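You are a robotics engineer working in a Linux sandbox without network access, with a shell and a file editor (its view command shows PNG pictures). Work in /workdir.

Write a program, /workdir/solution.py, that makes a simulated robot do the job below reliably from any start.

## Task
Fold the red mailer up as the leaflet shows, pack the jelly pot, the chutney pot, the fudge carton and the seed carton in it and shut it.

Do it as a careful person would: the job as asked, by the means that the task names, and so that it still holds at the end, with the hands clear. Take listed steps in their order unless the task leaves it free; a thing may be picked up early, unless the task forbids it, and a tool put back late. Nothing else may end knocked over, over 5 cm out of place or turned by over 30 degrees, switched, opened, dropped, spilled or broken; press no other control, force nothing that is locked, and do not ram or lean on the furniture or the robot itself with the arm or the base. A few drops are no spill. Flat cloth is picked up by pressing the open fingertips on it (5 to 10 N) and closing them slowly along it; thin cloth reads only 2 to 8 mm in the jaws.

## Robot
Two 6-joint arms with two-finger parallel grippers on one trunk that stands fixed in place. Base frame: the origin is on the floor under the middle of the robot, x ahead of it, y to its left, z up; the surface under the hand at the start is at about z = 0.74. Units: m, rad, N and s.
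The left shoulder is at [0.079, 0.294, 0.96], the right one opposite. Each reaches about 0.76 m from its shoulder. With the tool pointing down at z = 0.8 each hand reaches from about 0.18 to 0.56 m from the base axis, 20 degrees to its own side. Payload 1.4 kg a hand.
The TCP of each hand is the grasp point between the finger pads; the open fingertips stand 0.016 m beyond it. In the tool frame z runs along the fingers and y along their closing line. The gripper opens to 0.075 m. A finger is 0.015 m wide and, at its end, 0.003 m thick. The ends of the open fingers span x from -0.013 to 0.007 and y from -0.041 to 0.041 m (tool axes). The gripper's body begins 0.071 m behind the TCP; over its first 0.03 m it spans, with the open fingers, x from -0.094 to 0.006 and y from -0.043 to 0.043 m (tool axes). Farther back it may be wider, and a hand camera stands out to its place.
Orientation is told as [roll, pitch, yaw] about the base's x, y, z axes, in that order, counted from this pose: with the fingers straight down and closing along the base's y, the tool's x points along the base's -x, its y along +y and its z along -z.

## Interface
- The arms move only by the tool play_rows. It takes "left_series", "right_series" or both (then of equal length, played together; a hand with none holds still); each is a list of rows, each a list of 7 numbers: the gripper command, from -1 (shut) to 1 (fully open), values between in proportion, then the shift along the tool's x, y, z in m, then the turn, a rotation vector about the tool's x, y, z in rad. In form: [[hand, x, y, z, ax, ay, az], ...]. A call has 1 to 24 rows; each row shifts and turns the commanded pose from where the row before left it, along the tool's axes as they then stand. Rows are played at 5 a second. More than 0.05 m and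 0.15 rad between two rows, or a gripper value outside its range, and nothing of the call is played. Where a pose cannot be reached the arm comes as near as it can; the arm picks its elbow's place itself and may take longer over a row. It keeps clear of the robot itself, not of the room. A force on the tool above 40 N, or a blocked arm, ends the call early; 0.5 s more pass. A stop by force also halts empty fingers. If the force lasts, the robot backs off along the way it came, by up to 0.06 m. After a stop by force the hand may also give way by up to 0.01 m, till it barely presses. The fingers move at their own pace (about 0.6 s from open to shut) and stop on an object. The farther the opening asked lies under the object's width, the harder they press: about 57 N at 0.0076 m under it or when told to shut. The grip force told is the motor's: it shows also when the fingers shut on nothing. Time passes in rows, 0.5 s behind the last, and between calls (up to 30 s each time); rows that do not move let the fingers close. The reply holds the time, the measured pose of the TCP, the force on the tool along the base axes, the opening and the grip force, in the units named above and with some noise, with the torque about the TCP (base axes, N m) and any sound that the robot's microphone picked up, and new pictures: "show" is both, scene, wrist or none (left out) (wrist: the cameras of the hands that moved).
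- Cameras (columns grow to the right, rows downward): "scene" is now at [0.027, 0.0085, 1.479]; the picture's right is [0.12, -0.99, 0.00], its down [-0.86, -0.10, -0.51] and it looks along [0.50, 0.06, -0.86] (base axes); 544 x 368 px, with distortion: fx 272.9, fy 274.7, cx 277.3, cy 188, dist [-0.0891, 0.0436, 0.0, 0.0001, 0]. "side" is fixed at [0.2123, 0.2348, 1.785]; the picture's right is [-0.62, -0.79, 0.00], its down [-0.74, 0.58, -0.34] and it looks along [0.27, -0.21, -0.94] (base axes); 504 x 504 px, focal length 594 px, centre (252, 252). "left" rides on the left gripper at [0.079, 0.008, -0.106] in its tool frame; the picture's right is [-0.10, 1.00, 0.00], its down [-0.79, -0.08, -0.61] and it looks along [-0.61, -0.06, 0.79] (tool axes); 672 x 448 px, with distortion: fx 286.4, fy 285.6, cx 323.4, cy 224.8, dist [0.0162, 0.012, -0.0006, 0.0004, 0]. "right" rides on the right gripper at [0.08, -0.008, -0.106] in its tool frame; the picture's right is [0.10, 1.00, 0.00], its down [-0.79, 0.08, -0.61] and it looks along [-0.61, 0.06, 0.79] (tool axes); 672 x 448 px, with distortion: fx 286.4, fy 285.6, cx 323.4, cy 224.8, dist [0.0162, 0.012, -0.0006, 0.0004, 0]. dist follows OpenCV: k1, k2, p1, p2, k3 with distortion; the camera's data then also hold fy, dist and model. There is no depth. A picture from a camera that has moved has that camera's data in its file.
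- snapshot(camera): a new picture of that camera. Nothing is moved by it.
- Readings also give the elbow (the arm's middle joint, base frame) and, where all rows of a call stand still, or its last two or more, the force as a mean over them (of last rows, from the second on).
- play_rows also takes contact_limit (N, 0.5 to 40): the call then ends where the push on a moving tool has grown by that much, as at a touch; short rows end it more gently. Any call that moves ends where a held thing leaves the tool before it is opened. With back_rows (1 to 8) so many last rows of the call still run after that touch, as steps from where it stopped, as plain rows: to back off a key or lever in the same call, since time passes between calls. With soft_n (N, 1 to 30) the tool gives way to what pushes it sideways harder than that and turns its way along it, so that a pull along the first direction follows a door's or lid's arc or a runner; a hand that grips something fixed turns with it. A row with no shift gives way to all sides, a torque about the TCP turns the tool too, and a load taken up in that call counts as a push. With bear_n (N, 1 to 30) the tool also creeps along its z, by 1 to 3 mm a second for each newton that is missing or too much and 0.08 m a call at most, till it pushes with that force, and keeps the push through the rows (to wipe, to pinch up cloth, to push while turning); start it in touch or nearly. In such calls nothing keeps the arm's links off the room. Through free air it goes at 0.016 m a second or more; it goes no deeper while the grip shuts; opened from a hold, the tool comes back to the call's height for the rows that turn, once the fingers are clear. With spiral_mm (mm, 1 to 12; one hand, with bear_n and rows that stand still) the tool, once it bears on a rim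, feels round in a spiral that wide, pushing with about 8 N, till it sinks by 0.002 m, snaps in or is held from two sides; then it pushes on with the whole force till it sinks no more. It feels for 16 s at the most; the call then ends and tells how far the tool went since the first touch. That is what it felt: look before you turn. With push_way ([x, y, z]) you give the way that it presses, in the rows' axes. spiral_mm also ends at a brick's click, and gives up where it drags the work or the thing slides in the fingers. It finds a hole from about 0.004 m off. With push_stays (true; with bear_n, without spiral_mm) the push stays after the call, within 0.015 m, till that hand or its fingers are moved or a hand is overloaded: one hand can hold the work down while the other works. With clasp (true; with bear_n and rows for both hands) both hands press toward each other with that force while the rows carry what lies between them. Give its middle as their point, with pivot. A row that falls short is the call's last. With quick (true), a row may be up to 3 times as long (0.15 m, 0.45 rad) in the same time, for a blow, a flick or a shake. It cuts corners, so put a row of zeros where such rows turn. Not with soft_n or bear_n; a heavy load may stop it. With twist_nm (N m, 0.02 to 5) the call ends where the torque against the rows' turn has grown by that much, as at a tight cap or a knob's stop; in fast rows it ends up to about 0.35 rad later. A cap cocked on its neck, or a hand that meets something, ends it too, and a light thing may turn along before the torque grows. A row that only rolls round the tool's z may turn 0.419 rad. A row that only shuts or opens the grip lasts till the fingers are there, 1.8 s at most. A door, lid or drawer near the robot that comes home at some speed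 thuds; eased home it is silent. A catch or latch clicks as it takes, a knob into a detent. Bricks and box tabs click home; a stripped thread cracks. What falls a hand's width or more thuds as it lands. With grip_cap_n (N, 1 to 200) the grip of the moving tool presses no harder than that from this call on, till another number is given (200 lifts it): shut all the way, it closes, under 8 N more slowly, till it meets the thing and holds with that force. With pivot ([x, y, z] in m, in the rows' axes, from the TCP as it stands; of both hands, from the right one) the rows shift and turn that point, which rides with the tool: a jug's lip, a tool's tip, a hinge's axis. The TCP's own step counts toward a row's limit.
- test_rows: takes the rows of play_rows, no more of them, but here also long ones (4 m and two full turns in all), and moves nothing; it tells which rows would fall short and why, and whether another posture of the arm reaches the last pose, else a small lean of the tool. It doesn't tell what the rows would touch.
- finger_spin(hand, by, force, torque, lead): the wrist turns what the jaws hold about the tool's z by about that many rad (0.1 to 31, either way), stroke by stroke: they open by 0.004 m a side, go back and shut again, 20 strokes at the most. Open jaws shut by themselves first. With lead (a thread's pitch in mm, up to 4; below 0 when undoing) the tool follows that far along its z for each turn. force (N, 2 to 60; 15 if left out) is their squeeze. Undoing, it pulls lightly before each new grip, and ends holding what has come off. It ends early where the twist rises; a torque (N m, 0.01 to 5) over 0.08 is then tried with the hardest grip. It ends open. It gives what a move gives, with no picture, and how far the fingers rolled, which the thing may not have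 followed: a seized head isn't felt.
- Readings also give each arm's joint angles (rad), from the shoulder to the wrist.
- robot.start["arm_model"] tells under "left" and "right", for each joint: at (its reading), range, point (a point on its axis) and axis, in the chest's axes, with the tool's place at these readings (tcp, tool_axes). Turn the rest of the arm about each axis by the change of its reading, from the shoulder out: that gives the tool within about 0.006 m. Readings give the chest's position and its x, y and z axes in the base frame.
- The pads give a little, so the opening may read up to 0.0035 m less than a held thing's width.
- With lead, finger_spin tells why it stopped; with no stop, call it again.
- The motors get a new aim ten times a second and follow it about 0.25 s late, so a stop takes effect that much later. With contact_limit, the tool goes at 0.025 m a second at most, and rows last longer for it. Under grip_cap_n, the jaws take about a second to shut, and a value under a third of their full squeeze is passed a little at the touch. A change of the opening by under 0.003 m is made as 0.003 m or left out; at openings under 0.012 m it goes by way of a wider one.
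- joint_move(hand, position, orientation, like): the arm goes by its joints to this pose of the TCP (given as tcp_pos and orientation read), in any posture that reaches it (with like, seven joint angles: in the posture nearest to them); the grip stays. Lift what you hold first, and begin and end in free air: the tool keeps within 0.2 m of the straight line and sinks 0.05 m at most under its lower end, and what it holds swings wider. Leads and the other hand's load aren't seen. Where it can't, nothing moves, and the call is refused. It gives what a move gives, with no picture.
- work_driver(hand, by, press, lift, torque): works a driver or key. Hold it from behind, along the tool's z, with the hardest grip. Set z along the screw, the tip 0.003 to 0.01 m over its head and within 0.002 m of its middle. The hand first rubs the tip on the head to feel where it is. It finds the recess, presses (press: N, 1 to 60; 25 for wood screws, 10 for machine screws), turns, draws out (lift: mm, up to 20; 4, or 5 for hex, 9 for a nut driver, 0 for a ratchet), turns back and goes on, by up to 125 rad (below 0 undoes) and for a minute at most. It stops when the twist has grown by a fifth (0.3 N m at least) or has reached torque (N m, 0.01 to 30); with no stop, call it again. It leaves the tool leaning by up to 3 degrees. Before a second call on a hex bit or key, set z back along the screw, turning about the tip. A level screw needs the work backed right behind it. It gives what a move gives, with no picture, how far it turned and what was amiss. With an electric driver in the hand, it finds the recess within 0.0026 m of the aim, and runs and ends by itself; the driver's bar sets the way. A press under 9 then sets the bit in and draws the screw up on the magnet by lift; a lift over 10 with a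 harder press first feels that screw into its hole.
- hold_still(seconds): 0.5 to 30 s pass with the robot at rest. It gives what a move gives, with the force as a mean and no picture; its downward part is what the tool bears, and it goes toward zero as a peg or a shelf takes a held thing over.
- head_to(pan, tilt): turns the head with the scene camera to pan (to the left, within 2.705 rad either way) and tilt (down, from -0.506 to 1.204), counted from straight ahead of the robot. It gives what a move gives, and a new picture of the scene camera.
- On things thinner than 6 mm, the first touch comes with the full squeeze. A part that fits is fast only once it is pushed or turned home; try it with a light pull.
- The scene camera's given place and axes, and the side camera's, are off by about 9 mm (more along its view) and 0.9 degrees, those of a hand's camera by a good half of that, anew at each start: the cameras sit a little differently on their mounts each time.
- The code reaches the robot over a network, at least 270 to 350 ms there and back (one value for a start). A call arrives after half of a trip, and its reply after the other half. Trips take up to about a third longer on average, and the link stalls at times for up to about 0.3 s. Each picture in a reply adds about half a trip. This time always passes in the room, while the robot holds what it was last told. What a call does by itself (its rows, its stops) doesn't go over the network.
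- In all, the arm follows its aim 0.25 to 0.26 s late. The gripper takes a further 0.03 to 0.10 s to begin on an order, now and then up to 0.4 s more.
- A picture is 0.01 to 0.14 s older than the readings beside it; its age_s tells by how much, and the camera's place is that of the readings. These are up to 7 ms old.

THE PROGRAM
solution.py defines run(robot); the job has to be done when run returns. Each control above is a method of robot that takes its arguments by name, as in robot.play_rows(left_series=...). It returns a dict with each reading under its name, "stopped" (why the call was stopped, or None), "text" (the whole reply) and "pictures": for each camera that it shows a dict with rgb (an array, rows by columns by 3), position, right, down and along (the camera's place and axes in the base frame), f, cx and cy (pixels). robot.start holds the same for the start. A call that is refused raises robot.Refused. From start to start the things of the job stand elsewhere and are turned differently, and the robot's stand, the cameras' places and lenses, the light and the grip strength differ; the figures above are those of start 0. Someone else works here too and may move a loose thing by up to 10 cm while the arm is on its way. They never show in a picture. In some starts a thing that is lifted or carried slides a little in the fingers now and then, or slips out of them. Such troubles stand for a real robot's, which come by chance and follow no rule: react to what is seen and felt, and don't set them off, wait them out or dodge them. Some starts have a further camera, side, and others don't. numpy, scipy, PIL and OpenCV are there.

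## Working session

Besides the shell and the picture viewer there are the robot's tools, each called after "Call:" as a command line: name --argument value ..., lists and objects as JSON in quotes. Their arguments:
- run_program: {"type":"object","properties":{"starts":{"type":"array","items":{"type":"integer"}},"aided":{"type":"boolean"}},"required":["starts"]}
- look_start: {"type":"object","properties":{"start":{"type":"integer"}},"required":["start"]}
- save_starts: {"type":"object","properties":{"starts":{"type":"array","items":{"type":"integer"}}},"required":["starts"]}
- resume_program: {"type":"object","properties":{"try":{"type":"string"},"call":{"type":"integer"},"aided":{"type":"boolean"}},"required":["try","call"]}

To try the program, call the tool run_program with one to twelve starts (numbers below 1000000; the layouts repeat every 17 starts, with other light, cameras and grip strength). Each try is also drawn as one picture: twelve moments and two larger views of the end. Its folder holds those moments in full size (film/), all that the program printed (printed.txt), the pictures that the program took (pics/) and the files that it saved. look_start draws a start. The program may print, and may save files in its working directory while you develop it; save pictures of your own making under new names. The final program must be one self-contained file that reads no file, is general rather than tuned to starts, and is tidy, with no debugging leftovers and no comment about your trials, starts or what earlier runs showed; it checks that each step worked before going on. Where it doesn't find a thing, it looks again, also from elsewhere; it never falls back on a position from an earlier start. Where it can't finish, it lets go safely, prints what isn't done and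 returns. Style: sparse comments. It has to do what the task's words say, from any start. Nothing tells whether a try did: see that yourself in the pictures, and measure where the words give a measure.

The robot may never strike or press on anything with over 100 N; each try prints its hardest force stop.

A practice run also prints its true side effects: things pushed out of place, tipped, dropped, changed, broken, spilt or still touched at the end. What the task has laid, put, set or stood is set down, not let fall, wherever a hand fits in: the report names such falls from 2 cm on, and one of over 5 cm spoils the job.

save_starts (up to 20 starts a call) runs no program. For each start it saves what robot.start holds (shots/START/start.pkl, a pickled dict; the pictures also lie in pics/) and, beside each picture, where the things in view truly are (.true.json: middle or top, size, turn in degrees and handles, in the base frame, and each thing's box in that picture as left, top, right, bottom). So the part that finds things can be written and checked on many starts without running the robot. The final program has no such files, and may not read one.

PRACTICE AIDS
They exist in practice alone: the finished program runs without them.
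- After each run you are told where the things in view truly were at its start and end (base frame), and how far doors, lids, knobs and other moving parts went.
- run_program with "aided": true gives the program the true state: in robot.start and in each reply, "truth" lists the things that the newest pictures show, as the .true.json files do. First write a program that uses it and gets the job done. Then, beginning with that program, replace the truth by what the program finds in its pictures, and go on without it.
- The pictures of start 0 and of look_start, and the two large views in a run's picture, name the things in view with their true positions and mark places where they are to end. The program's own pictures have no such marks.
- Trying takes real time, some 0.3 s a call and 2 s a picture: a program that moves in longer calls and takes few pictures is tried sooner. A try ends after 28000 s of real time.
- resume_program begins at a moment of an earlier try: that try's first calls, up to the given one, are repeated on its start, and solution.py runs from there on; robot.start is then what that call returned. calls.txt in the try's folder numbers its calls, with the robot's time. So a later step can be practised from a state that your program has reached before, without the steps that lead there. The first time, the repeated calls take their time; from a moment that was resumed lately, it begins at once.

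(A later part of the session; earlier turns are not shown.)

```bash
cd /workdir; cat tmp/seats.py; cat exp/y4.py; cat mk2.sh mkfinal.sh
```

```text
import re,glob,sys,pickle
exec(open('/workdir/dev.py').read())
rows=[]
for d in sorted(glob.glob('/workdir/runs/0[6789][0-9]_*')):
    run=d.split('/')[-1]
    if run[:3]<sys.argv[1] or not os.path.exists(d+'/log.txt'): continue
    txt=open(d+'/log.txt').read(); ss=re.findall(r'#(\d+) seated ([lr])\[(.*?)\] F\[(.*?)\].*?M\[(.*?)\]',txt)
    if not ss: continue
    st={x['n']:x['T'] for x in unpickle(d+'/state.pkl')}; last=max(st)
    for n,h,p,F,M in ss:
        n=int(n); s='left' if h=='l' else 'right'; p,F,M=[np.array(x.split(),float) for x in (p,F,M)]
        g=lambda k: st[k].get(f'red mailer {s} wall top',{}).get('now',-1)
        sq=[int(k) for k in re.findall(rf'#(\d+) dragged {h}',txt) if int(k)<n][-1]
        rows.append((abs(p[0]-M[0]),f"{run[:3]} {run[9:]} {h} u {abs(p[0]):.0f} true-u {abs(p[0]-M[0]):.0f} z {p[2]:.0f} F {F[2]:.0f} | dragged {g(sq):.1f} before {g(n-3):.1f} after {g(n):.1f} end {g(last):.1f}"))
for _,r in sorted(rows): print(r)


class T(Truthful, Closing): pass
UPTO = 'sideR'
FALLBACK = False
def run(robot):
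    j = begin(T, robot); L, R = 'left', 'right'
    def cal(): j.calibrate(); j.robot.set_gauge(j.box)
    stages(j, [('cal', cal), ('room', j.make_room), ('drag', j.drag), ('ends', j.end_walls), ('ears', j.ears),
               ('sideL', lambda: j.side_wall(L, j.hold_ear)), ('sideR', lambda: j.side_wall(R, j.hold_side)),
               ('pack', j.pack_all), ('flaps', j.fold_lid_flaps), ('shut', j.shut_lid), ('end', lambda: 0)], UPTO)
#!/bin/bash
cd /workdir/src; cat kin.py model.py track.py scene.py motion.py plan.py job.py goods.py drag.py fold.py walls.py pack.py lid.py debug.py ../"$1" > ../solution.py; cd ..; python3 -m py_compile solution.py
python3 tmp/globs.py
#!/bin/bash
cd /workdir/src; cat kin.py model.py track.py scene.py motion.py plan.py job.py goods.py drag.py fold.py walls.py pack.py lid.py main.py | grep -v '  #D$' > ../solution.py; cd ..; python3 -m py_compile solution.py
python3 tmp/globs.py
```

```bash
cd /workdir && pkill -f mc.py; grep -c ' ok ' tmp/mc.out; grep -v ' ok ' tmp/mc.out | sort | uniq -c | head -20; python3 tmp/seats.py 070 | tail -120
```

```text
139
      1 101 FAIL pack the fudge carton cannot be gripped where it is parks 2 drags 2 cpu 13 M(0.37,0.01,-84) j(0.43,0.05,0) c(0.39,0.05,0) f(0.69,-0.52,44) s(0.54,-0.56,141) []
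     88 no way aside left
073 242 l u 88 true-u 86 z 11 F -3 | dragged 81.4 before 80.4 after 83.1 end 92.0
095 331 l u 90 true-u 88 z 56 F -19 | dragged 80.4 before 80.5 after 94.8 end 93.9
073 234 l u 90 true-u 89 z 56 F -18 | dragged 80.4 before 80.3 after 94.3 end 91.6
073 237 r u 88 true-u 89 z 58 F -18 | dragged 81.2 before 81.1 after 94.9 end 93.2
095 331 l u 95 true-u 89 z 19 F -4 | dragged 80.4 before 80.3 after 80.5 end 93.9
073 235 r u 90 true-u 90 z 56 F -19 | dragged 81.8 before 81.6 after 94.9 end 93.0
073 239 l u 90 true-u 90 z 58 F -18 | dragged 80.3 before 80.6 after 94.8 end 91.8
073 241 l u 91 true-u 90 z 56 F -17 | dragged 80.1 before 80.1 after 94.9 end 92.0
095 331 r u 91 true-u 90 z 56 F -18 | dragged 81.3 before 81.3 after 94.8 end 93.6
070 212 l u 92 true-u 91 z 58 F -19 | dragged 80.3 before 80.3 after 94.9 end 92.1
073 231 l u 91 true-u 91 z 57 F -18 | dragged 80.4 before 80.4 after 94.9 end 91.5
073 232 l u 91 true-u 91 z 58 F -19 | dragged 81.0 before 80.9 after 94.8 end 92.2
073 233 r u 92 true-u 91 z 60 F -20 | dragged 81.0 before 80.9 after 94.8 end 93.1
073 235 l u 90 true-u 91 z 57 F -18 | dragged 81.4 before 81.3 after 94.3 end 91.5
073 237 l u 91 true-u 91 z 59 F -19 | dragged 81.5 before 81.2 after 94.7 end 92.0
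073 238 l u 92 true-u 91 z 59 F -19 | dragged 80.4 before 79.8 after 94.6 end 92.0
073 240 r u 92 true-u 91 z 59 F -20 | dragged 81.4 before 81.3 after 94.3 end 92.4
073 242 l u 90 true-u 91 z 57 F -18 | dragged 81.4 before 83.1 after 94.8 end 92.0
084 239 l u 91 true-u 91 z 57 F -18 | dragged 80.8 before 80.0 after 94.6 end 93.5
072 216 r u 95 true-u 92 z 61 F -22 | dragged 80.7 before 80.7 after 92.1 end 90.3
073 231 r u 92 true-u 92 z 58 F -21 | dragged 81.8 before 81.7 after 94.7 end 92.8
073 232 r u 92 true-u 92 z 60 F -20 | dragged 81.3 before 81.2 after 94.8 end 93.1
073 233 l u 91 true-u 92 z 59 F -18 | dragged 81.5 before 81.4 after 94.1 end 91.5
073 236 l u 93 true-u 92 z 59 F -19 | dragged 82.6 before 82.5 after 94.7 end 91.9
073 236 r u 92 true-u 92 z 57 F -18 | dragged 81.6 before 81.5 after 94.9 end 93.1
073 238 r u 92 true-u 92 z 60 F -19 | dragged 81.0 before 81.0 after 94.7 end 93.1
073 239 r u 92 true-u 92 z 58 F -18 | dragged 81.9 before 81.8 after 94.8 end 93.0
073 242 r u 94 true-u 92 z 59 F -21 | dragged 81.3 before 81.2 after 92.5 end 90.9
095 334 l u 92 true-u 92 z 59 F -19 | dragged 80.9 before 80.9 after 94.8 end 93.6
095 334 r u 92 true-u 92 z 60 F -20 | dragged 81.3 before 81.3 after 94.9 end 93.7
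070 213 l u 95 true-u 93 z 60 F -20 | dragged 81.1 before 81.0 after 94.5 end 92.0
071 220 r u 92 true-u 93 z 58 F -20 | dragged 82.1 before 81.9 after 89.3 end 88.0
071 223 l u 93 true-u 93 z 60 F -20 | dragged 81.3 before 81.2 after 94.9 end 91.9
071 223 r u 93 true-u 93 z 60 F -21 | dragged 81.2 before 81.1 after 90.1 end 88.5
072 224 l u 94 true-u 93 z 59 F -18 | dragged 81.2 before 81.1 after 94.8 end 91.9
073 240 l u 93 true-u 93 z 60 F -19 | dragged 79.7 before 79.1 after 89.5 end 87.1
073 241 r u 92 true-u 93 z 56 F -18 | dragged 80.2 before 80.1 after 94.9 end 93.1
084 239 r u 93 true-u 93 z 59 F -19 | dragged 81.4 before 81.3 after 94.9 end 93.6
070 201 l u 94 true-u 94 z 61 F -20 | dragged 82.1 before 82.0 after 88.4 end 87.7
070 210 l u 94 true-u 94 z 59 F -20 | dragged 73.9 before 72.8 after 94.7 end 91.9
070 211 l u 95 true-u 94 z 61 F -23 | dragged 80.7 before 80.6 after 84.9 end 85.0
070 214 r u 96 true-u 94 z 59 F -19 | dragged 83.1 before 83.0 after 88.6 end 88.5
071 221 l u 95 true-u 94 z 59 F -20 | dragged 80.4 before 80.5 after 94.0 end 91.8
071 222 r u 94 true-u 94 z 60 F -22 | dragged 82.5 before 82.3 after 89.6 end 88.2
072 218 l u 94 true-u 94 z 58 F -18 | dragged 80.6 before 80.5 after 84.4 end 84.2
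072 225 r u 93 true-u 94 z 59 F -21 | dragged 82.0 before 81.9 after 94.6 end 92.7
072 228 l u 95 true-u 94 z 60 F -21 | dragged 80.5 before 79.8 after 91.6 end 88.2
073 234 r u 94 true-u 94 z 60 F -20 | dragged 81.1 before 81.0 after 90.7 end 89.7
070 202 l u 96 true-u 95 z 61 F -21 | dragged 80.8 before 80.7 after 94.7 end 91.7
070 212 r u 95 true-u 95 z 59 F -20 | dragged 81.3 before 81.2 after 85.8 end 85.8
070 213 r u 95 true-u 95 z 60 F -20 | dragged 80.4 before 80.4 after 89.6 end 88.9
071 217 l u 96 true-u 95 z 59 F -19 | dragged 81.7 before 81.6 after 84.2 end 85.1
071 222 l u 96 true-u 95 z 60 F -19 | dragged 81.7 before 81.6 after 83.2 end 83.8
072 216 l u 94 true-u 95 z 60 F -20 | dragged 81.1 before 81.0 after 91.7 end 89.5
072 218 r u 95 true-u 95 z 60 F -20 | dragged 81.2 before 81.1 after 84.0 end 84.1
072 227 r u 96 true-u 95 z 58 F -21 | dragged 81.2 before 81.1 after 87.0 end 87.0
072 229 l u 94 true-u 95 z 59 F -20 | dragged 81.0 before 80.9 after 85.0 end 85.1
070 202 r u 96 true-u 96 z 59 F -20 | dragged 80.6 before 80.5 after 82.3 end 82.6
070 210 r u 96 true-u 96 z 58 F -19 | dragged 81.7 before 81.7 after 81.8 end 82.2
070 214 l u 97 true-u 96 z 60 F -19 | dragged 81.7 before 81.7 after 83.8 end 84.1
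070 215 l u 97 true-u 96 z 60 F -20 | dragged 80.5 before 80.6 after 82.1 end 83.1
071 221 r u 97 true-u 96 z 61 F -21 | dragged 80.6 before 80.5 after 82.9 end 83.0
072 210 l u 97 true-u 96 z 59 F -17 | dragged 81.7 before 81.4 after 94.9 end 91.7
072 226 l u 97 true-u 96 z 60 F -19 | dragged 80.5 before 80.4 after 84.3 end 84.6
072 226 r u 96 true-u 96 z 60 F -20 | dragged 81.3 before 81.3 after 86.3 end 86.4
072 227 l u 96 true-u 96 z 60 F -20 | dragged 82.1 before 81.9 after 94.5 end 91.6
070 211 r u 96 true-u 97 z 60 F -20 | dragged 81.0 before 81.0 after 83.7 end 83.9
070 215 r u 96 true-u 97 z 61 F -21 | dragged 81.0 before 81.0 after 82.6 end 82.7
071 220 l u 98 true-u 97 z 61 F -20 | dragged 81.7 before 81.6 after 81.9 end 82.3
072 228 r u 98 true-u 97 z 59 F -18 | dragged 82.0 before 81.9 after 81.9 end 82.2
072 229 r u 96 true-u 97 z 59 F -19 | dragged 81.8 before 81.7 after 81.7 end 82.0
071 217 r u 97 true-u 98 z 60 F -21 | dragged 81.1 before 81.0 after 82.0 end 82.2
071 219 r u 96 true-u 98 z 59 F -20 | dragged 80.7 before 80.6 after 80.6 end 81.0
072 230 l u 98 true-u 98 z 64 F -21 | dragged 80.4 before 79.9 after 80.0 end 80.0
072 230 r u 96 true-u 98 z 60 F -20 | dragged 81.5 before 81.3 after 82.2 end 82.4
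070 201 r u 98 true-u 99 z 59 F -19 | dragged 81.2 before 81.0 after 81.1 end 81.4
071 219 l u 100 true-u 99 z 60 F -20 | dragged 80.8 before 80.7 after 84.6 end 84.8
072 225 l u 98 true-u 99 z 60 F -19 | dragged 81.7 before 81.7 after 81.8 end 82.3
072 210 r u 97 true-u 100 z 57 F -18 | dragged 81.1 before 81.0 after 81.0 end 81.3
```

```bash
cd /workdir && cat src/job.py src/fold.py
```

```text
OTHER = {'left': 'right', 'right': 'left'}
# The fingertips' x, y toward the hand's side and height; where the fingers come from (0: that side, 90: the robot),
# their tilt, and where the camera points.
ASIDE = (.24, .54, .22, 150, 12, 150)
SURVEY = ((.33, .17, .19, 0, 0, 90), (.42, .2, .17, 20, 15, 0), (.4, .2, .1, 0, 40, 0), (.42, -.02, .11, 10, 45, 0),
          (.38, 0, .1, 20, 15, 10), (.36, .15, .12, 45, 30, 45), (.43, -.03, .12, 70, 35, 70), (.41, .03, .1, 90, 28, 90),
          (.38, .13, .11, 90, 25, 90), (.37, .16, .09, 0, 45, 90), (.44, .14, .1, 10, 25, 60), (.27, .2, .1, 10, 10, 10))


def leaning(out, tilt):
    """The direction of fingers that come from the side `out`, tilted from the vertical."""
    return -out * sd(tilt) - UP * cd(tilt)


def stance(hand, x, y, z, source, tilt, camera):
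    out, camera = [vec(-sd(a), SIDE[hand] * cd(a), 0) for a in (source, camera)]
    return tool(vec(x, SIDE[hand] * y, TABLE + z), leaning(out, tilt), camera)


class Job:
    def __init__(self, robot):
        self.robot, self.arms = robot, Arms(robot)
        self.box, self.table, self.goods, self.packed, self.holds = None, None, {}, {}, {}
        self.known = {'base': 0.}

    def view(self, camera):
        return View(camera, self.robot.snapshot(camera=camera)['pictures'][camera], self.arms)

    def wait(self, seconds):
        self.arms.note(self.robot.hold_still(seconds=seconds))

    def pose(self, tip, along, camera, at=TIP):
        """A hand pose given in the mailer's frame."""
        m = self.box
        return tool(m.world(tip), m.R @ np.asarray(along, float), m.R @ np.asarray(camera, float), at)

    def space(self, hand, gap=None, without=(), load=()):
        a, other = self.arms, OTHER[hand]
        things = {name: good_solid(name, *place) for name, place in self.goods.items()}
        things.update(panel_solids(self.box) if self.box else {})
        solids = [TOP, TRUNK, *NEIGHBOURS] + [solid for name, solid in things.items() if name not in without]
        solids += [leaflet_solid(self.table.foot)] if self.table else []
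        solids += arm_solids(other, a.joints(other), a.opening(other)) if other not in without else []
        return Space(hand, a.opening(hand) if gap is None else gap, solids, load)

    def travel(self, hand, pose, **known):
        """Takes the hand to a pose round all that stands in the way. Its fingers close first, or open last."""
        self.let_go(hand)
        a, carrying = self.arms, 'load' in known
        gap = min(a.gap[hand], pose[2]) if len(pose) > 2 else a.gap[hand]
        corners = self.space(hand, None if carrying else gap, **known).route(a.joints(hand), ik(hand, *pose[:2])[0])
        if corners is None:
            raise Mishap(f'the {hand} hand finds no free way')
        way = [(*p, gap) for p in [a.aim[hand]] * int(gap < a.gap[hand] - .02) + a.swing(hand, *corners)]
        a.move(hand, *way, *[pose] * (3 if len(pose) > 2 and pose[2] > gap + .003 else 1), carrying=carrying)

    def let_go(self, hand, by=.065):
        """Takes a hand off the part of the mailer that it holds, if any."""
        a, part = self.arms, self.holds.pop(hand, None)
        p, R = a.pose(hand)
        if part == 'base':
            a.move(hand, a.raised(hand, .004), a.raised(hand, by), step=.02)
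        elif part:
            a.move(hand, (p, R), *[(p, R, .032)] * 2)
            a.move(hand, (p - R[:, 2] * by, R), step=.02, grip_cap_n=200)

    def withdraw(self):
        """Takes the hands back the way they came, a holding hand last, and aside."""
        a = self.arms
        for hand in sorted(SIDE, key=self.holds.__contains__):
            with suppress(Mishap):
                if hand in self.holds:
                    self.let_go(hand)
                else:
                    a.move(hand, a.raised(hand, .004), *a.trail[hand][::-1], step=.02)
                a.move(hand, *[a.raised(hand, .01)] * 2, grip_cap_n=200)
                a.align(hand)
        with suppress(Mishap):
            self.aside()

    def until(self, done, act, failure, *guesses, tries=3):
        """Repeats a step till it is seen to be done. Guesses: the hinge angles that it should leave, or else might."""
        for left in range(tries, -1, -1):
            try:
                if done():
                    return
                if left:
                    act()
                    if guesses:
                        self.look(*guesses)
            except Mishap as mishap:
                print(f'Trying again: {mishap}')
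                print('   at', ' '.join(f'{f.name}:{f.lineno}' for f in __import__('traceback').extract_tb(mishap.__traceback__)[1:]))  #D
                self.withdraw()
                self.look(*guesses, {})
        raise Trouble(failure)

    def views(self):
        near = [hand for hand in SIDE if np.linalg.norm(self.arms.point(hand) - self.box.o) < .4]
        return [self.view(camera) for camera in ['scene'] + near]

    def look(self, *guesses):
        """Follows the mailer in new pictures. A half raised lid may tip it backward."""
        m = Mailer(self.box.o, self.box.yaw, {**self.box.ang, **self.known})
        guesses = [{name: a for name, a in g.items() if name not in self.known} for g in guesses or [{}]]
        if not self.holds:
            guesses += [{**g, 'base': 32} for g in guesses if 20 < g.get('back', m.ang['back']) < 42]
        self.box = track(m, self.views(), guesses, self.known)

    def approach(self, hand, pose):
        """Travels to pose(), which goes by the mailer, and makes sure that the mailer has not been moved meanwhile."""
        for _ in range(3):
            before = self.box
            self.travel(hand, pose())
            self.look()
            if np.linalg.norm(self.box.o - before.o) < .012:
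                return
            self.aside(hand)
            self.look()
            if np.linalg.norm(self.box.o - before.o) < .008:
                return self.travel(hand, pose())
        raise Mishap('the mailer does not stay in its place')

    def look_at_blank(self):
        views = self.views()
        for guess in (self.box, find_blank(views[0]) or self.box):
            m = fit(guess, views[:1], dict(x=.04, y=.04, yaw=15), (30, 16, 8, 4))
            m = fit(m, views, dict(x=.01, y=.01, yaw=3))
            print('blank', m.share)  #D
            if m.share > .4:
                self.box = m
                return
        self.aside()
        view = self.overview()
        self.box = fit(self.box, [view], dict(x=.02, y=.02, yaw=4))

    def aside(self, *hands):
        left = list(hands or SIDE)
        for hand in left * 3:
            if hand in left:
                try:
                    self.travel(hand, stance(hand, *ASIDE))
                    left.remove(hand)
                except Mishap:
                    print('no way aside', hand)  #D
                    with suppress(Mishap):
                        self.arms.move(hand, self.arms.raised(hand, .04), step=.015)
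        if left:
            raise Mishap(f'the {left[0]} hand cannot get out of the way')

    def overview(self):
        """Finds the flat blank and the table with the head's camera."""
        for pan, tilt in ((0, 1.), (.3, 1.1), (-.3, .85)):
            self.robot.head_to(pan=pan, tilt=tilt)
            view = self.view('scene')
            blank = find_blank(view)
            if blank:
                self.box, self.table = blank, Table(view)
                return view
        raise Trouble('the flat mailer is not to be seen')

    def calibrate(self):
        """Finds the errors of arms and cameras from many views of the flat blank."""
        self.aside()
        for _ in range(3):
            views, before = [self.overview()], self.box
            for hand in SIDE:
                for place in SURVEY:
                    pose = (*stance(hand, *place), OPEN)
                    if self.space(hand, OPEN).room(pose) > .005:
                        self.travel(hand, pose)
                        views.append(self.view(hand))
                self.aside(hand)
            views.append(self.overview())
            if np.linalg.norm(self.box.o - before.o) > .012 or abs(wrap(self.box.yaw - before.yaw, 180)) > 5:
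                continue
            tips = {hand: fingertips([v for v in views if v.name == hand]) for hand in SIDE}
            tips = {hand: px for hand, px in tips.items() if px is not None}
            self.box = fit(self.box, views, dict(x=.03, y=.03, yaw=4), (48, 32, 20, 12, 6, 3), tips)
            for hand in SIDE:
                self.arms.anew(hand)
            if self.box.share > .45:
                self.table = Table(views[-1])
                return
        raise Trouble('the cameras do not agree on where the mailer is')


def behind(out, hinge, r, angle, off=0.):
    """A point at r from a hinge of the base, off behind a wall that stands at this angle."""
    return out * (hinge + r * cd(angle) + off * sd(angle)) + UP * (CARD / 2 + r * sd(angle) - off * cd(angle))


def springing(stages):
    """The stages of a stroke that the flap may follow as it springs back."""
    return [stage for stage in stages if stage[0] > stages[-1][0] / 2 - 22]


class Folding(Dragging):
    """Raises the front and back walls while the blank lies crosswise."""

    def crosswise(self):
        """The hand at the front wall, the hand at the lid, and the way to the robot in the mailer's frame."""
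        return ('right', 'left', -U) if cd(self.box.yaw) > 0 else ('left', 'right', U)

    def pad(self, out, side, tip, tilt, gap=.07, forward=0, finger=1):
        """The open hand with its outer (1) or inner (-1) fingertip at tip."""
        along = leaning(out, tilt) * cd(forward) - side * sd(forward)
        return (*self.pose(tip + finger * (UP * sd(tilt) - out * cd(tilt)) * gap / 2, along, side), gap)

    def pushing(self, hand, pose, tip, force):
        """The command for a pose in which the hand pushes at tip with that force, both in the mailer's frame."""
        return (*loaded(hand, *pose[:2], self.box.world(tip), self.box.R @ force), *pose[2:])

    def finger(self, hand, tip, along, camera, force=0 * U):
        return self.pushing(hand, (*self.pose(tip, along, camera), 0), tip, force)

    def press(self, hand, tip, along, camera, force=17, high=.04):
        """Holds the mailer down with a shut hand."""
        a = self.arms
        self.approach(hand, lambda: self.finger(hand, tip + UP * high, along, camera))
        a.move(hand, self.pose(tip + UP * (high - .025), along, camera))
        a.settle(hand)
        self.holds[hand] = 'base'
        a.move(hand, self.pose(tip, along, camera), self.finger(hand, tip, along, camera, -UP * force), step=.01)
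        say(self, 'press', [hand])  #D

    def on_panel(self, name, point, **angles):
        """Where a point of the flat blank is with hinges at these angles, and its panel's turn."""
        R, shift = frames({**self.box.ang, **self.known, **angles})[name]
        return R @ np.asarray(point, float) + shift, R

    def at_flap(self, hand, name, at, angle, along, camera):
        """The shut hand behind the point `at` of a flap that stands at this angle."""
        return self.finger(hand, self.on_panel(name, (*at, -.0035), **{name: angle})[0], along, camera)

    def push_flap(self, hand, name, at, force, stages, harder=0.):
        """Folds a flap through stages (angle, fingers, camera) with about that force, and that much harder at the end.
        It pushes more where the hand falls behind. Returns how hard the flap pushed back at each angle."""
        a, m, extra, felt = self.arms, self.box, np.zeros(3), {}
        for k, (angle, *turn) in enumerate(stages + stages[-1:] * (2 if harder else 1)):
            tip, R = self.on_panel(name, (*at, -.0035), **{name: angle})
            bent = np.clip((angle - m.ang[name]) / (12 + max(0, m.ang[name]) / 2), 0, 1)
            a.move(hand, self.finger(hand, tip, *turn, R[:, 2] * (force * bent + harder * (k >= len(stages))) + extra), step=.012)
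            say(self, f'{name} {angle:.0f} {np.round(tip * 1e3)}', [hand])  #D
            extra += .8 * a.lacking(hand, m.world(tip)) @ m.R * (bent > 0)
            extra *= min(1, (force + 1.5) / (np.linalg.norm(extra) + 1e-9))
            felt[angle] = a.push(hand) @ m.R @ R[:, 2]
        return felt

    def bend(self, hand, name, at, force, stages, seconds, harder=0.):
        """Overfolds a flap, lets the crease take a set, and backs off as the flap springs back."""
        felt = self.push_flap(hand, name, at, force, stages, harder)
        self.wait(seconds)
        say(self, 'held', [hand])  #D
        self.arms.move(hand, *[self.at_flap(hand, name, at, *stage) for stage in springing(stages)[::-1]], step=.02)
        return felt

    def fold(self, name, least, act, expected):
        self.until(lambda: self.box.ang[name] > least, act, f'the fold "{name}" does not stay', expected)

    def prise(self):
        """Lifts the lid by friction on its far edge till its creases keep it off the table. True if it held."""
        a, (_, hand, near) = self.arms, self.crosswise()

        def at(beyond, angle, up, along=0., down=0.):
            tip = behind(V, .059, .2255 + beyond, angle, CARD / 2) + UP * up
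            force = -along * (V * cd(angle) + UP * sd(angle)) - down * UP
            return self.pushing(hand, self.pad(V, near, tip, 11 - 1.2 * angle), tip, force)

        self.travel(hand, at(.012, 0, .04))
        a.move(hand, at(.012, 0, .012))
        a.settle(hand)
        a.move(hand, *[at(.012, 0, 0, down=3)] * 2, step=.006)
        floor = self.box.local(a.point(hand))[2] - .035 * sd(11)
        a.move(hand, at(-.012, 0, floor, down=3.2), at(-.005, 0, floor, along=6, down=3.2), step=.006)
        say(self, 'push', [hand])  #D
        a.move(hand, *[at(-.005, x, 0, along=6) for x in np.linspace(0, 32, 9)], step=.012)
        say(self, 'up', [hand])  #D
        self.wait(3)
        held = a.push(hand) @ self.box.R @ V < -2.5
        a.move(hand, at(.025, 32, 0), step=.02)
        self.look(dict(lid=6 if held else 1))
        say(self, 'prised', [hand])  #D
        return held

    def raise_lid(self):
        a, (f, b, near) = self.arms, self.crosswise()
        self.press(f, vec(0, -.025, CARD), leaning(-V, 47), near)
        self.look()
        if not any(self.prise() for _ in range(4)):
            raise Mishap('the lid does not come off the table')
        self.travel(b, self.pad(V, near, V * .31 + UP * .04, 48))
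        a.move(b, self.pad(V, near, V * .303 + UP * .012, 48))
        a.settle(b)
        a.move(b, *[self.pad(V, near, vec(0, v, .004), 48) for v in (.303, .25)], step=.008)
        say(self, 'under', [b])  #D
        arc = [self.pad(V, near, behind(V, .059, .19, x, .003), min(48, 98 - .8 * x)) for x in range(10, 91, 10)]
        a.move(b, *arc, step=.025)
        self.wait(4)
        say(self, 'raised', [b])  #D
        a.move(b, *arc[:3:-1], self.pad(V, near, behind(V, .059, .26, 45), 45), step=.025)
        self.let_go(f, .03)

    def see_saw(self):
        """Tips the blank by its lid to get a finger under the front wall."""
        a, (f, b, near) = self.arms, self.crosswise()

        def on_lid(angle):
            return self.finger(b, behind(V, .059, .15, angle, -.005), leaning(V, 25) - .2 * near, near)

        def low(v, z):
            return self.finger(f, near * .022 + vec(0, v, z), leaning(-V, 55), near)

        self.travel(f, low(-.15, .03))
        a.move(f, low(-.15, .012))
        self.travel(b, on_lid(self.box.ang['back'] + 40))
        a.move(b, *[on_lid(x) for x in (60, 45, 30, 15)], step=.015)
        say(self, 'tipped')  #D
        a.move(f, low(-.085, .008), step=.015)
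        a.move(b, *[on_lid(x) for x in (30, 50, 75)], step=.015)
        self.look(dict(front=28))

    def front_wall(self):
        a, (f, b, near) = self.arms, self.crosswise()
        turn, u = (leaning(-V, 55), near), .022 * near[0]
        if self.box.ang['front'] < 30:
            self.see_saw()
        else:
            self.travel(f, self.at_flap(f, 'front', (u, -.14), 20, *turn))
        self.press(b, vec(u, .005, CARD), leaning(V, 25) - .15 * near, near, 15, .06)
        self.look(dict(front=max(30, self.box.ang['front'])))
        if self.box.ang['front'] < 12:
            raise Mishap('the finger is not under the front wall')
        a.move(f, self.at_flap(f, 'front', (u, -.104), 18, *turn), step=.012)
        self.bend(f, 'front', (u, -.104), 5.3, [(x, *turn) for x in (35, 52, 69, 86, 103, 121, 138, 152)], 15, harder=4)
        a.move(f, self.at_flap(f, 'front', (u, -.15), 40, *turn))
        self.let_go(b, .09)

    def behind_lid(self, *angles):
        return [(x, leaning(V, np.clip(125 - .8 * x, 15, 55)), self.crosswise()[2]) for x in angles]

    def under_lid(self, r, angle):
        return self.at_flap(self.crosswise()[1], 'back', (0, .059 + r), *self.behind_lid(angle)[0])

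    def raise_back_wall(self):
        a, (f, b, near) = self.arms, self.crosswise()
        self.travel(b, self.under_lid(.265, 9))
        a.move(b, self.under_lid(.26, 5.5), step=.01)
        a.settle(b)
        a.move(b, *[self.under_lid(*x) for x in ((.255, 4), (.245, 3.7), (.23, 4), (.2, 5), (.2, 20), (.2, 38))], step=.02)
        self.look()
        self.press(f, vec(0, .01, CARD), leaning(-V, 25) - .15 * near, near, 14, .06)
        self.look()
        a.move(b, *[self.under_lid(*x) for x in ((.2, 43), (.2, 58), (.195, 72), (.14, 72), (.1, 70))], step=.02)
        say(self, 'under', [b])  #D
        self.bend(b, 'back', (0, .149), 2.4, self.behind_lid(78, 92, 104), 3)
        a.move(b, self.under_lid(.1, 55), self.under_lid(.11, 35), step=.02)
        self.let_go(f, .08)

    def back_wall(self):
        """Overfolds the back wall, with the other hand as a stop at the front."""
        a, (f, b, near) = self.arms, self.crosswise()

        def block(v, z, force=0):
            return self.finger(f, near * .022 + vec(0, v, z), leaning(-V, 55), near, -UP * force)

        self.travel(b, self.under_lid(.11, 35))
        self.approach(f, lambda: block(-.095, .02))
        a.move(f, block(-.066, .01))
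        a.settle(f)
        a.move(f, block(-.066, .002), block(-.066, .002, 6), step=.008)
        say(self, 'block')  #D
        self.bend(b, 'back', (0, .117), 3.8, self.behind_lid(55, 72, 89, 106, 126, 148), 15)
        a.play({b: [self.under_lid(.11, 50)], f: [block(-.07, .012), block(-.12, .04)]})

    def end_walls(self):
        self.fold('back', 26, self.raise_lid, dict(back=33, lid=10))
        self.fold('front', 80, self.front_wall, dict(front=87, fearL=-14, fearR=-14))
        self.fold('back', 43, self.raise_back_wall, dict(back=50))
        self.fold('back', 77, self.back_wall, dict(back=83, lid=8))
```

```bash
cd /workdir && sed -n 428,462p runs/094_start331/calls.txt | cut -c1-330; ./lg 095_start331 sideL sideR | tail -30 | cut -c1-250
```

```text
428 871.6 s play_rows
429 872.9 s play_rows
430 875.4 s play_rows
431 878.3 s hold_still
432 880.4 s play_rows
433 882.1 s play_rows
434 882.5 s snapshot
435 883.2 s snapshot
436 883.7 s snapshot
437 895.1 s play_rows
438 895.5 s snapshot
439 896.0 s snapshot
440 896.6 s snapshot
441 898.1 s play_rows
442 899.3 s play_rows
443 900.6 s play_rows
444 903.3 s play_rows
445 905.2 s hold_still
446 907.2 s play_rows
447 907.6 s snapshot
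448 908.1 s snapshot
449 908.8 s snapshot
450 911.3 s play_rows
451 911.6 s snapshot
452 912.3 s snapshot
453 912.9 s snapshot
454 914.3 s play_rows
455 915.6 s play_rows
456 916.9 s play_rows
457 919.8 s play_rows
458 921.6 s hold_still
459 923.7 s play_rows
460 924.1 s snapshot
461 924.6 s snapshot
462 925.1 s snapshot
 look#399 d[0 3] y0.4 sh0.65 0s 
#403 leant l[71 143 187] F[0.3 1.6 -1.4] g0 r[100 17 30] F[0.1 -0.9 -8.6] g2 | M[0 -3 2] y-1 t0 | lid=-34 tuck=-2
 look#407 d[0 1] y0.9 sh0.68 1s 
#410 tipped l[-244 0 12] F[-0 0.1 -0.5] g0 r[107 19 37] F[-0.1 -1.1 2.1] g2 | M[4 -3 13] y-2 t5 | back=88 lid=-17 bearR=89 outerR=3
#412 down l[-205 1 10] F[0.3 -0.1 -0.5] g0 r[103 21 30] F[-0.1 -2.2 -6.6] g2 | M[4 1 2] y-1 t0 | back=90 outerR=1 outerL=9 topL=5 innerL=4
 look#415 d[-0 3] y0.6 sh0.57 0s 
 look#419 d[1 0] y1.1 sh0.59 5s 
#419 upright l[-124 3 89] F[2.1 0.9 -1.5] g40 | M[-1 0 2] y-1 t0 | bearR=91 outerL=86 topL=6 innerL=6
#420 rolled l[-88 -3 34] F[-1.1 -1 -1.8] g40 |  fearL=90 outerL=88 topL=98 innerL=34
#421 deep l[-92 -1 17] F[0 -0.1 -2.1] g28 |  innerL=60
#422 squeeze 0.028 l[-92 -1 17] F[0.1 0.4 -0.4] g28 |  
 >>#423 ['stopped in row 2 (left hand): the held thing left the tool; the commanded pose is now the measured one']
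#424 squeeze 0.022 l[-96 1 17] F[0.7 0.2 -1.1] g22 | M[-1 2 2] y-2 t0 | topL=80 innerL=85
#425 squeeze 0.016 l[-98 2 17] F[1.5 0.9 -3.2] g15 | M[0 3 2] y-2 t0 | topL=73 innerL=99
#426 squeeze 0.011 l[-98 1 17] F[1.2 1.2 -3.6] g14 | M[0 3 2] y-2 t0 | topL=72 innerL=102
#427 squeeze 0 l[-105 0 17] F[1.3 1 -3.9] g9 | M[-4 2 2] y-1 t1 | topL=74 innerL=107
#428 squeeze 0 l[-105 0 17] F[0.3 0.5 -1.6] g8 | M[-4 2 2] y-1 t0 | outerL=90 topL=75 innerL=105
 >>#429 ['heard: click, click']
#430 dragged l[-106 1 9] F[-0.6 4.6 -15.9] g9 | M[-4 2 2] y-1 t0 | topL=80 innerL=100
 look#435 d[1 3] y0.0 sh0.55 1s topL=80-19 innerL=99-35 fearL=90+13 
#435 let go l[-101 -42 75] F[-0.1 -0.4 0.6] g32 | M[-1 -3 2] | 
 look#439 d[1 2] y1.8 sh0.53 0s fearL=90+12 
#443 press l[-95 -47 19] F[-2 -0.2 -3.8] g0 | M[-6 -3 1] y-2 t0 | front=88 bearR=88
#444 seated l[-95 -47 19] F[-2 -0.2 -4.1] g0 | M[-6 -3 1] y-2 t0 | 
 look#448 d[2 4] y1.0 sh0.51 1s fearL=90+14 outerL=90+8 
 look#452 d[2 2] y1.5 sh0.59 0s fearL=90+15 
#456 press l[-90 -12 56] F[-0.5 -0.4 -18.6] g0 | M[-2 -2 1] y-1 t0 | topL=95 innerL=86
#457 seated l[-90 -12 56] F[-0.4 -0.4 -18.7] g0 | M[-2 -2 1] y-1 t0 | 
 look#461 d[2 4] y1.2 sh0.54 1s topL=94-8 innerL=86+8 fearL=90+14 outerL=90+8 
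== sideR@462
```

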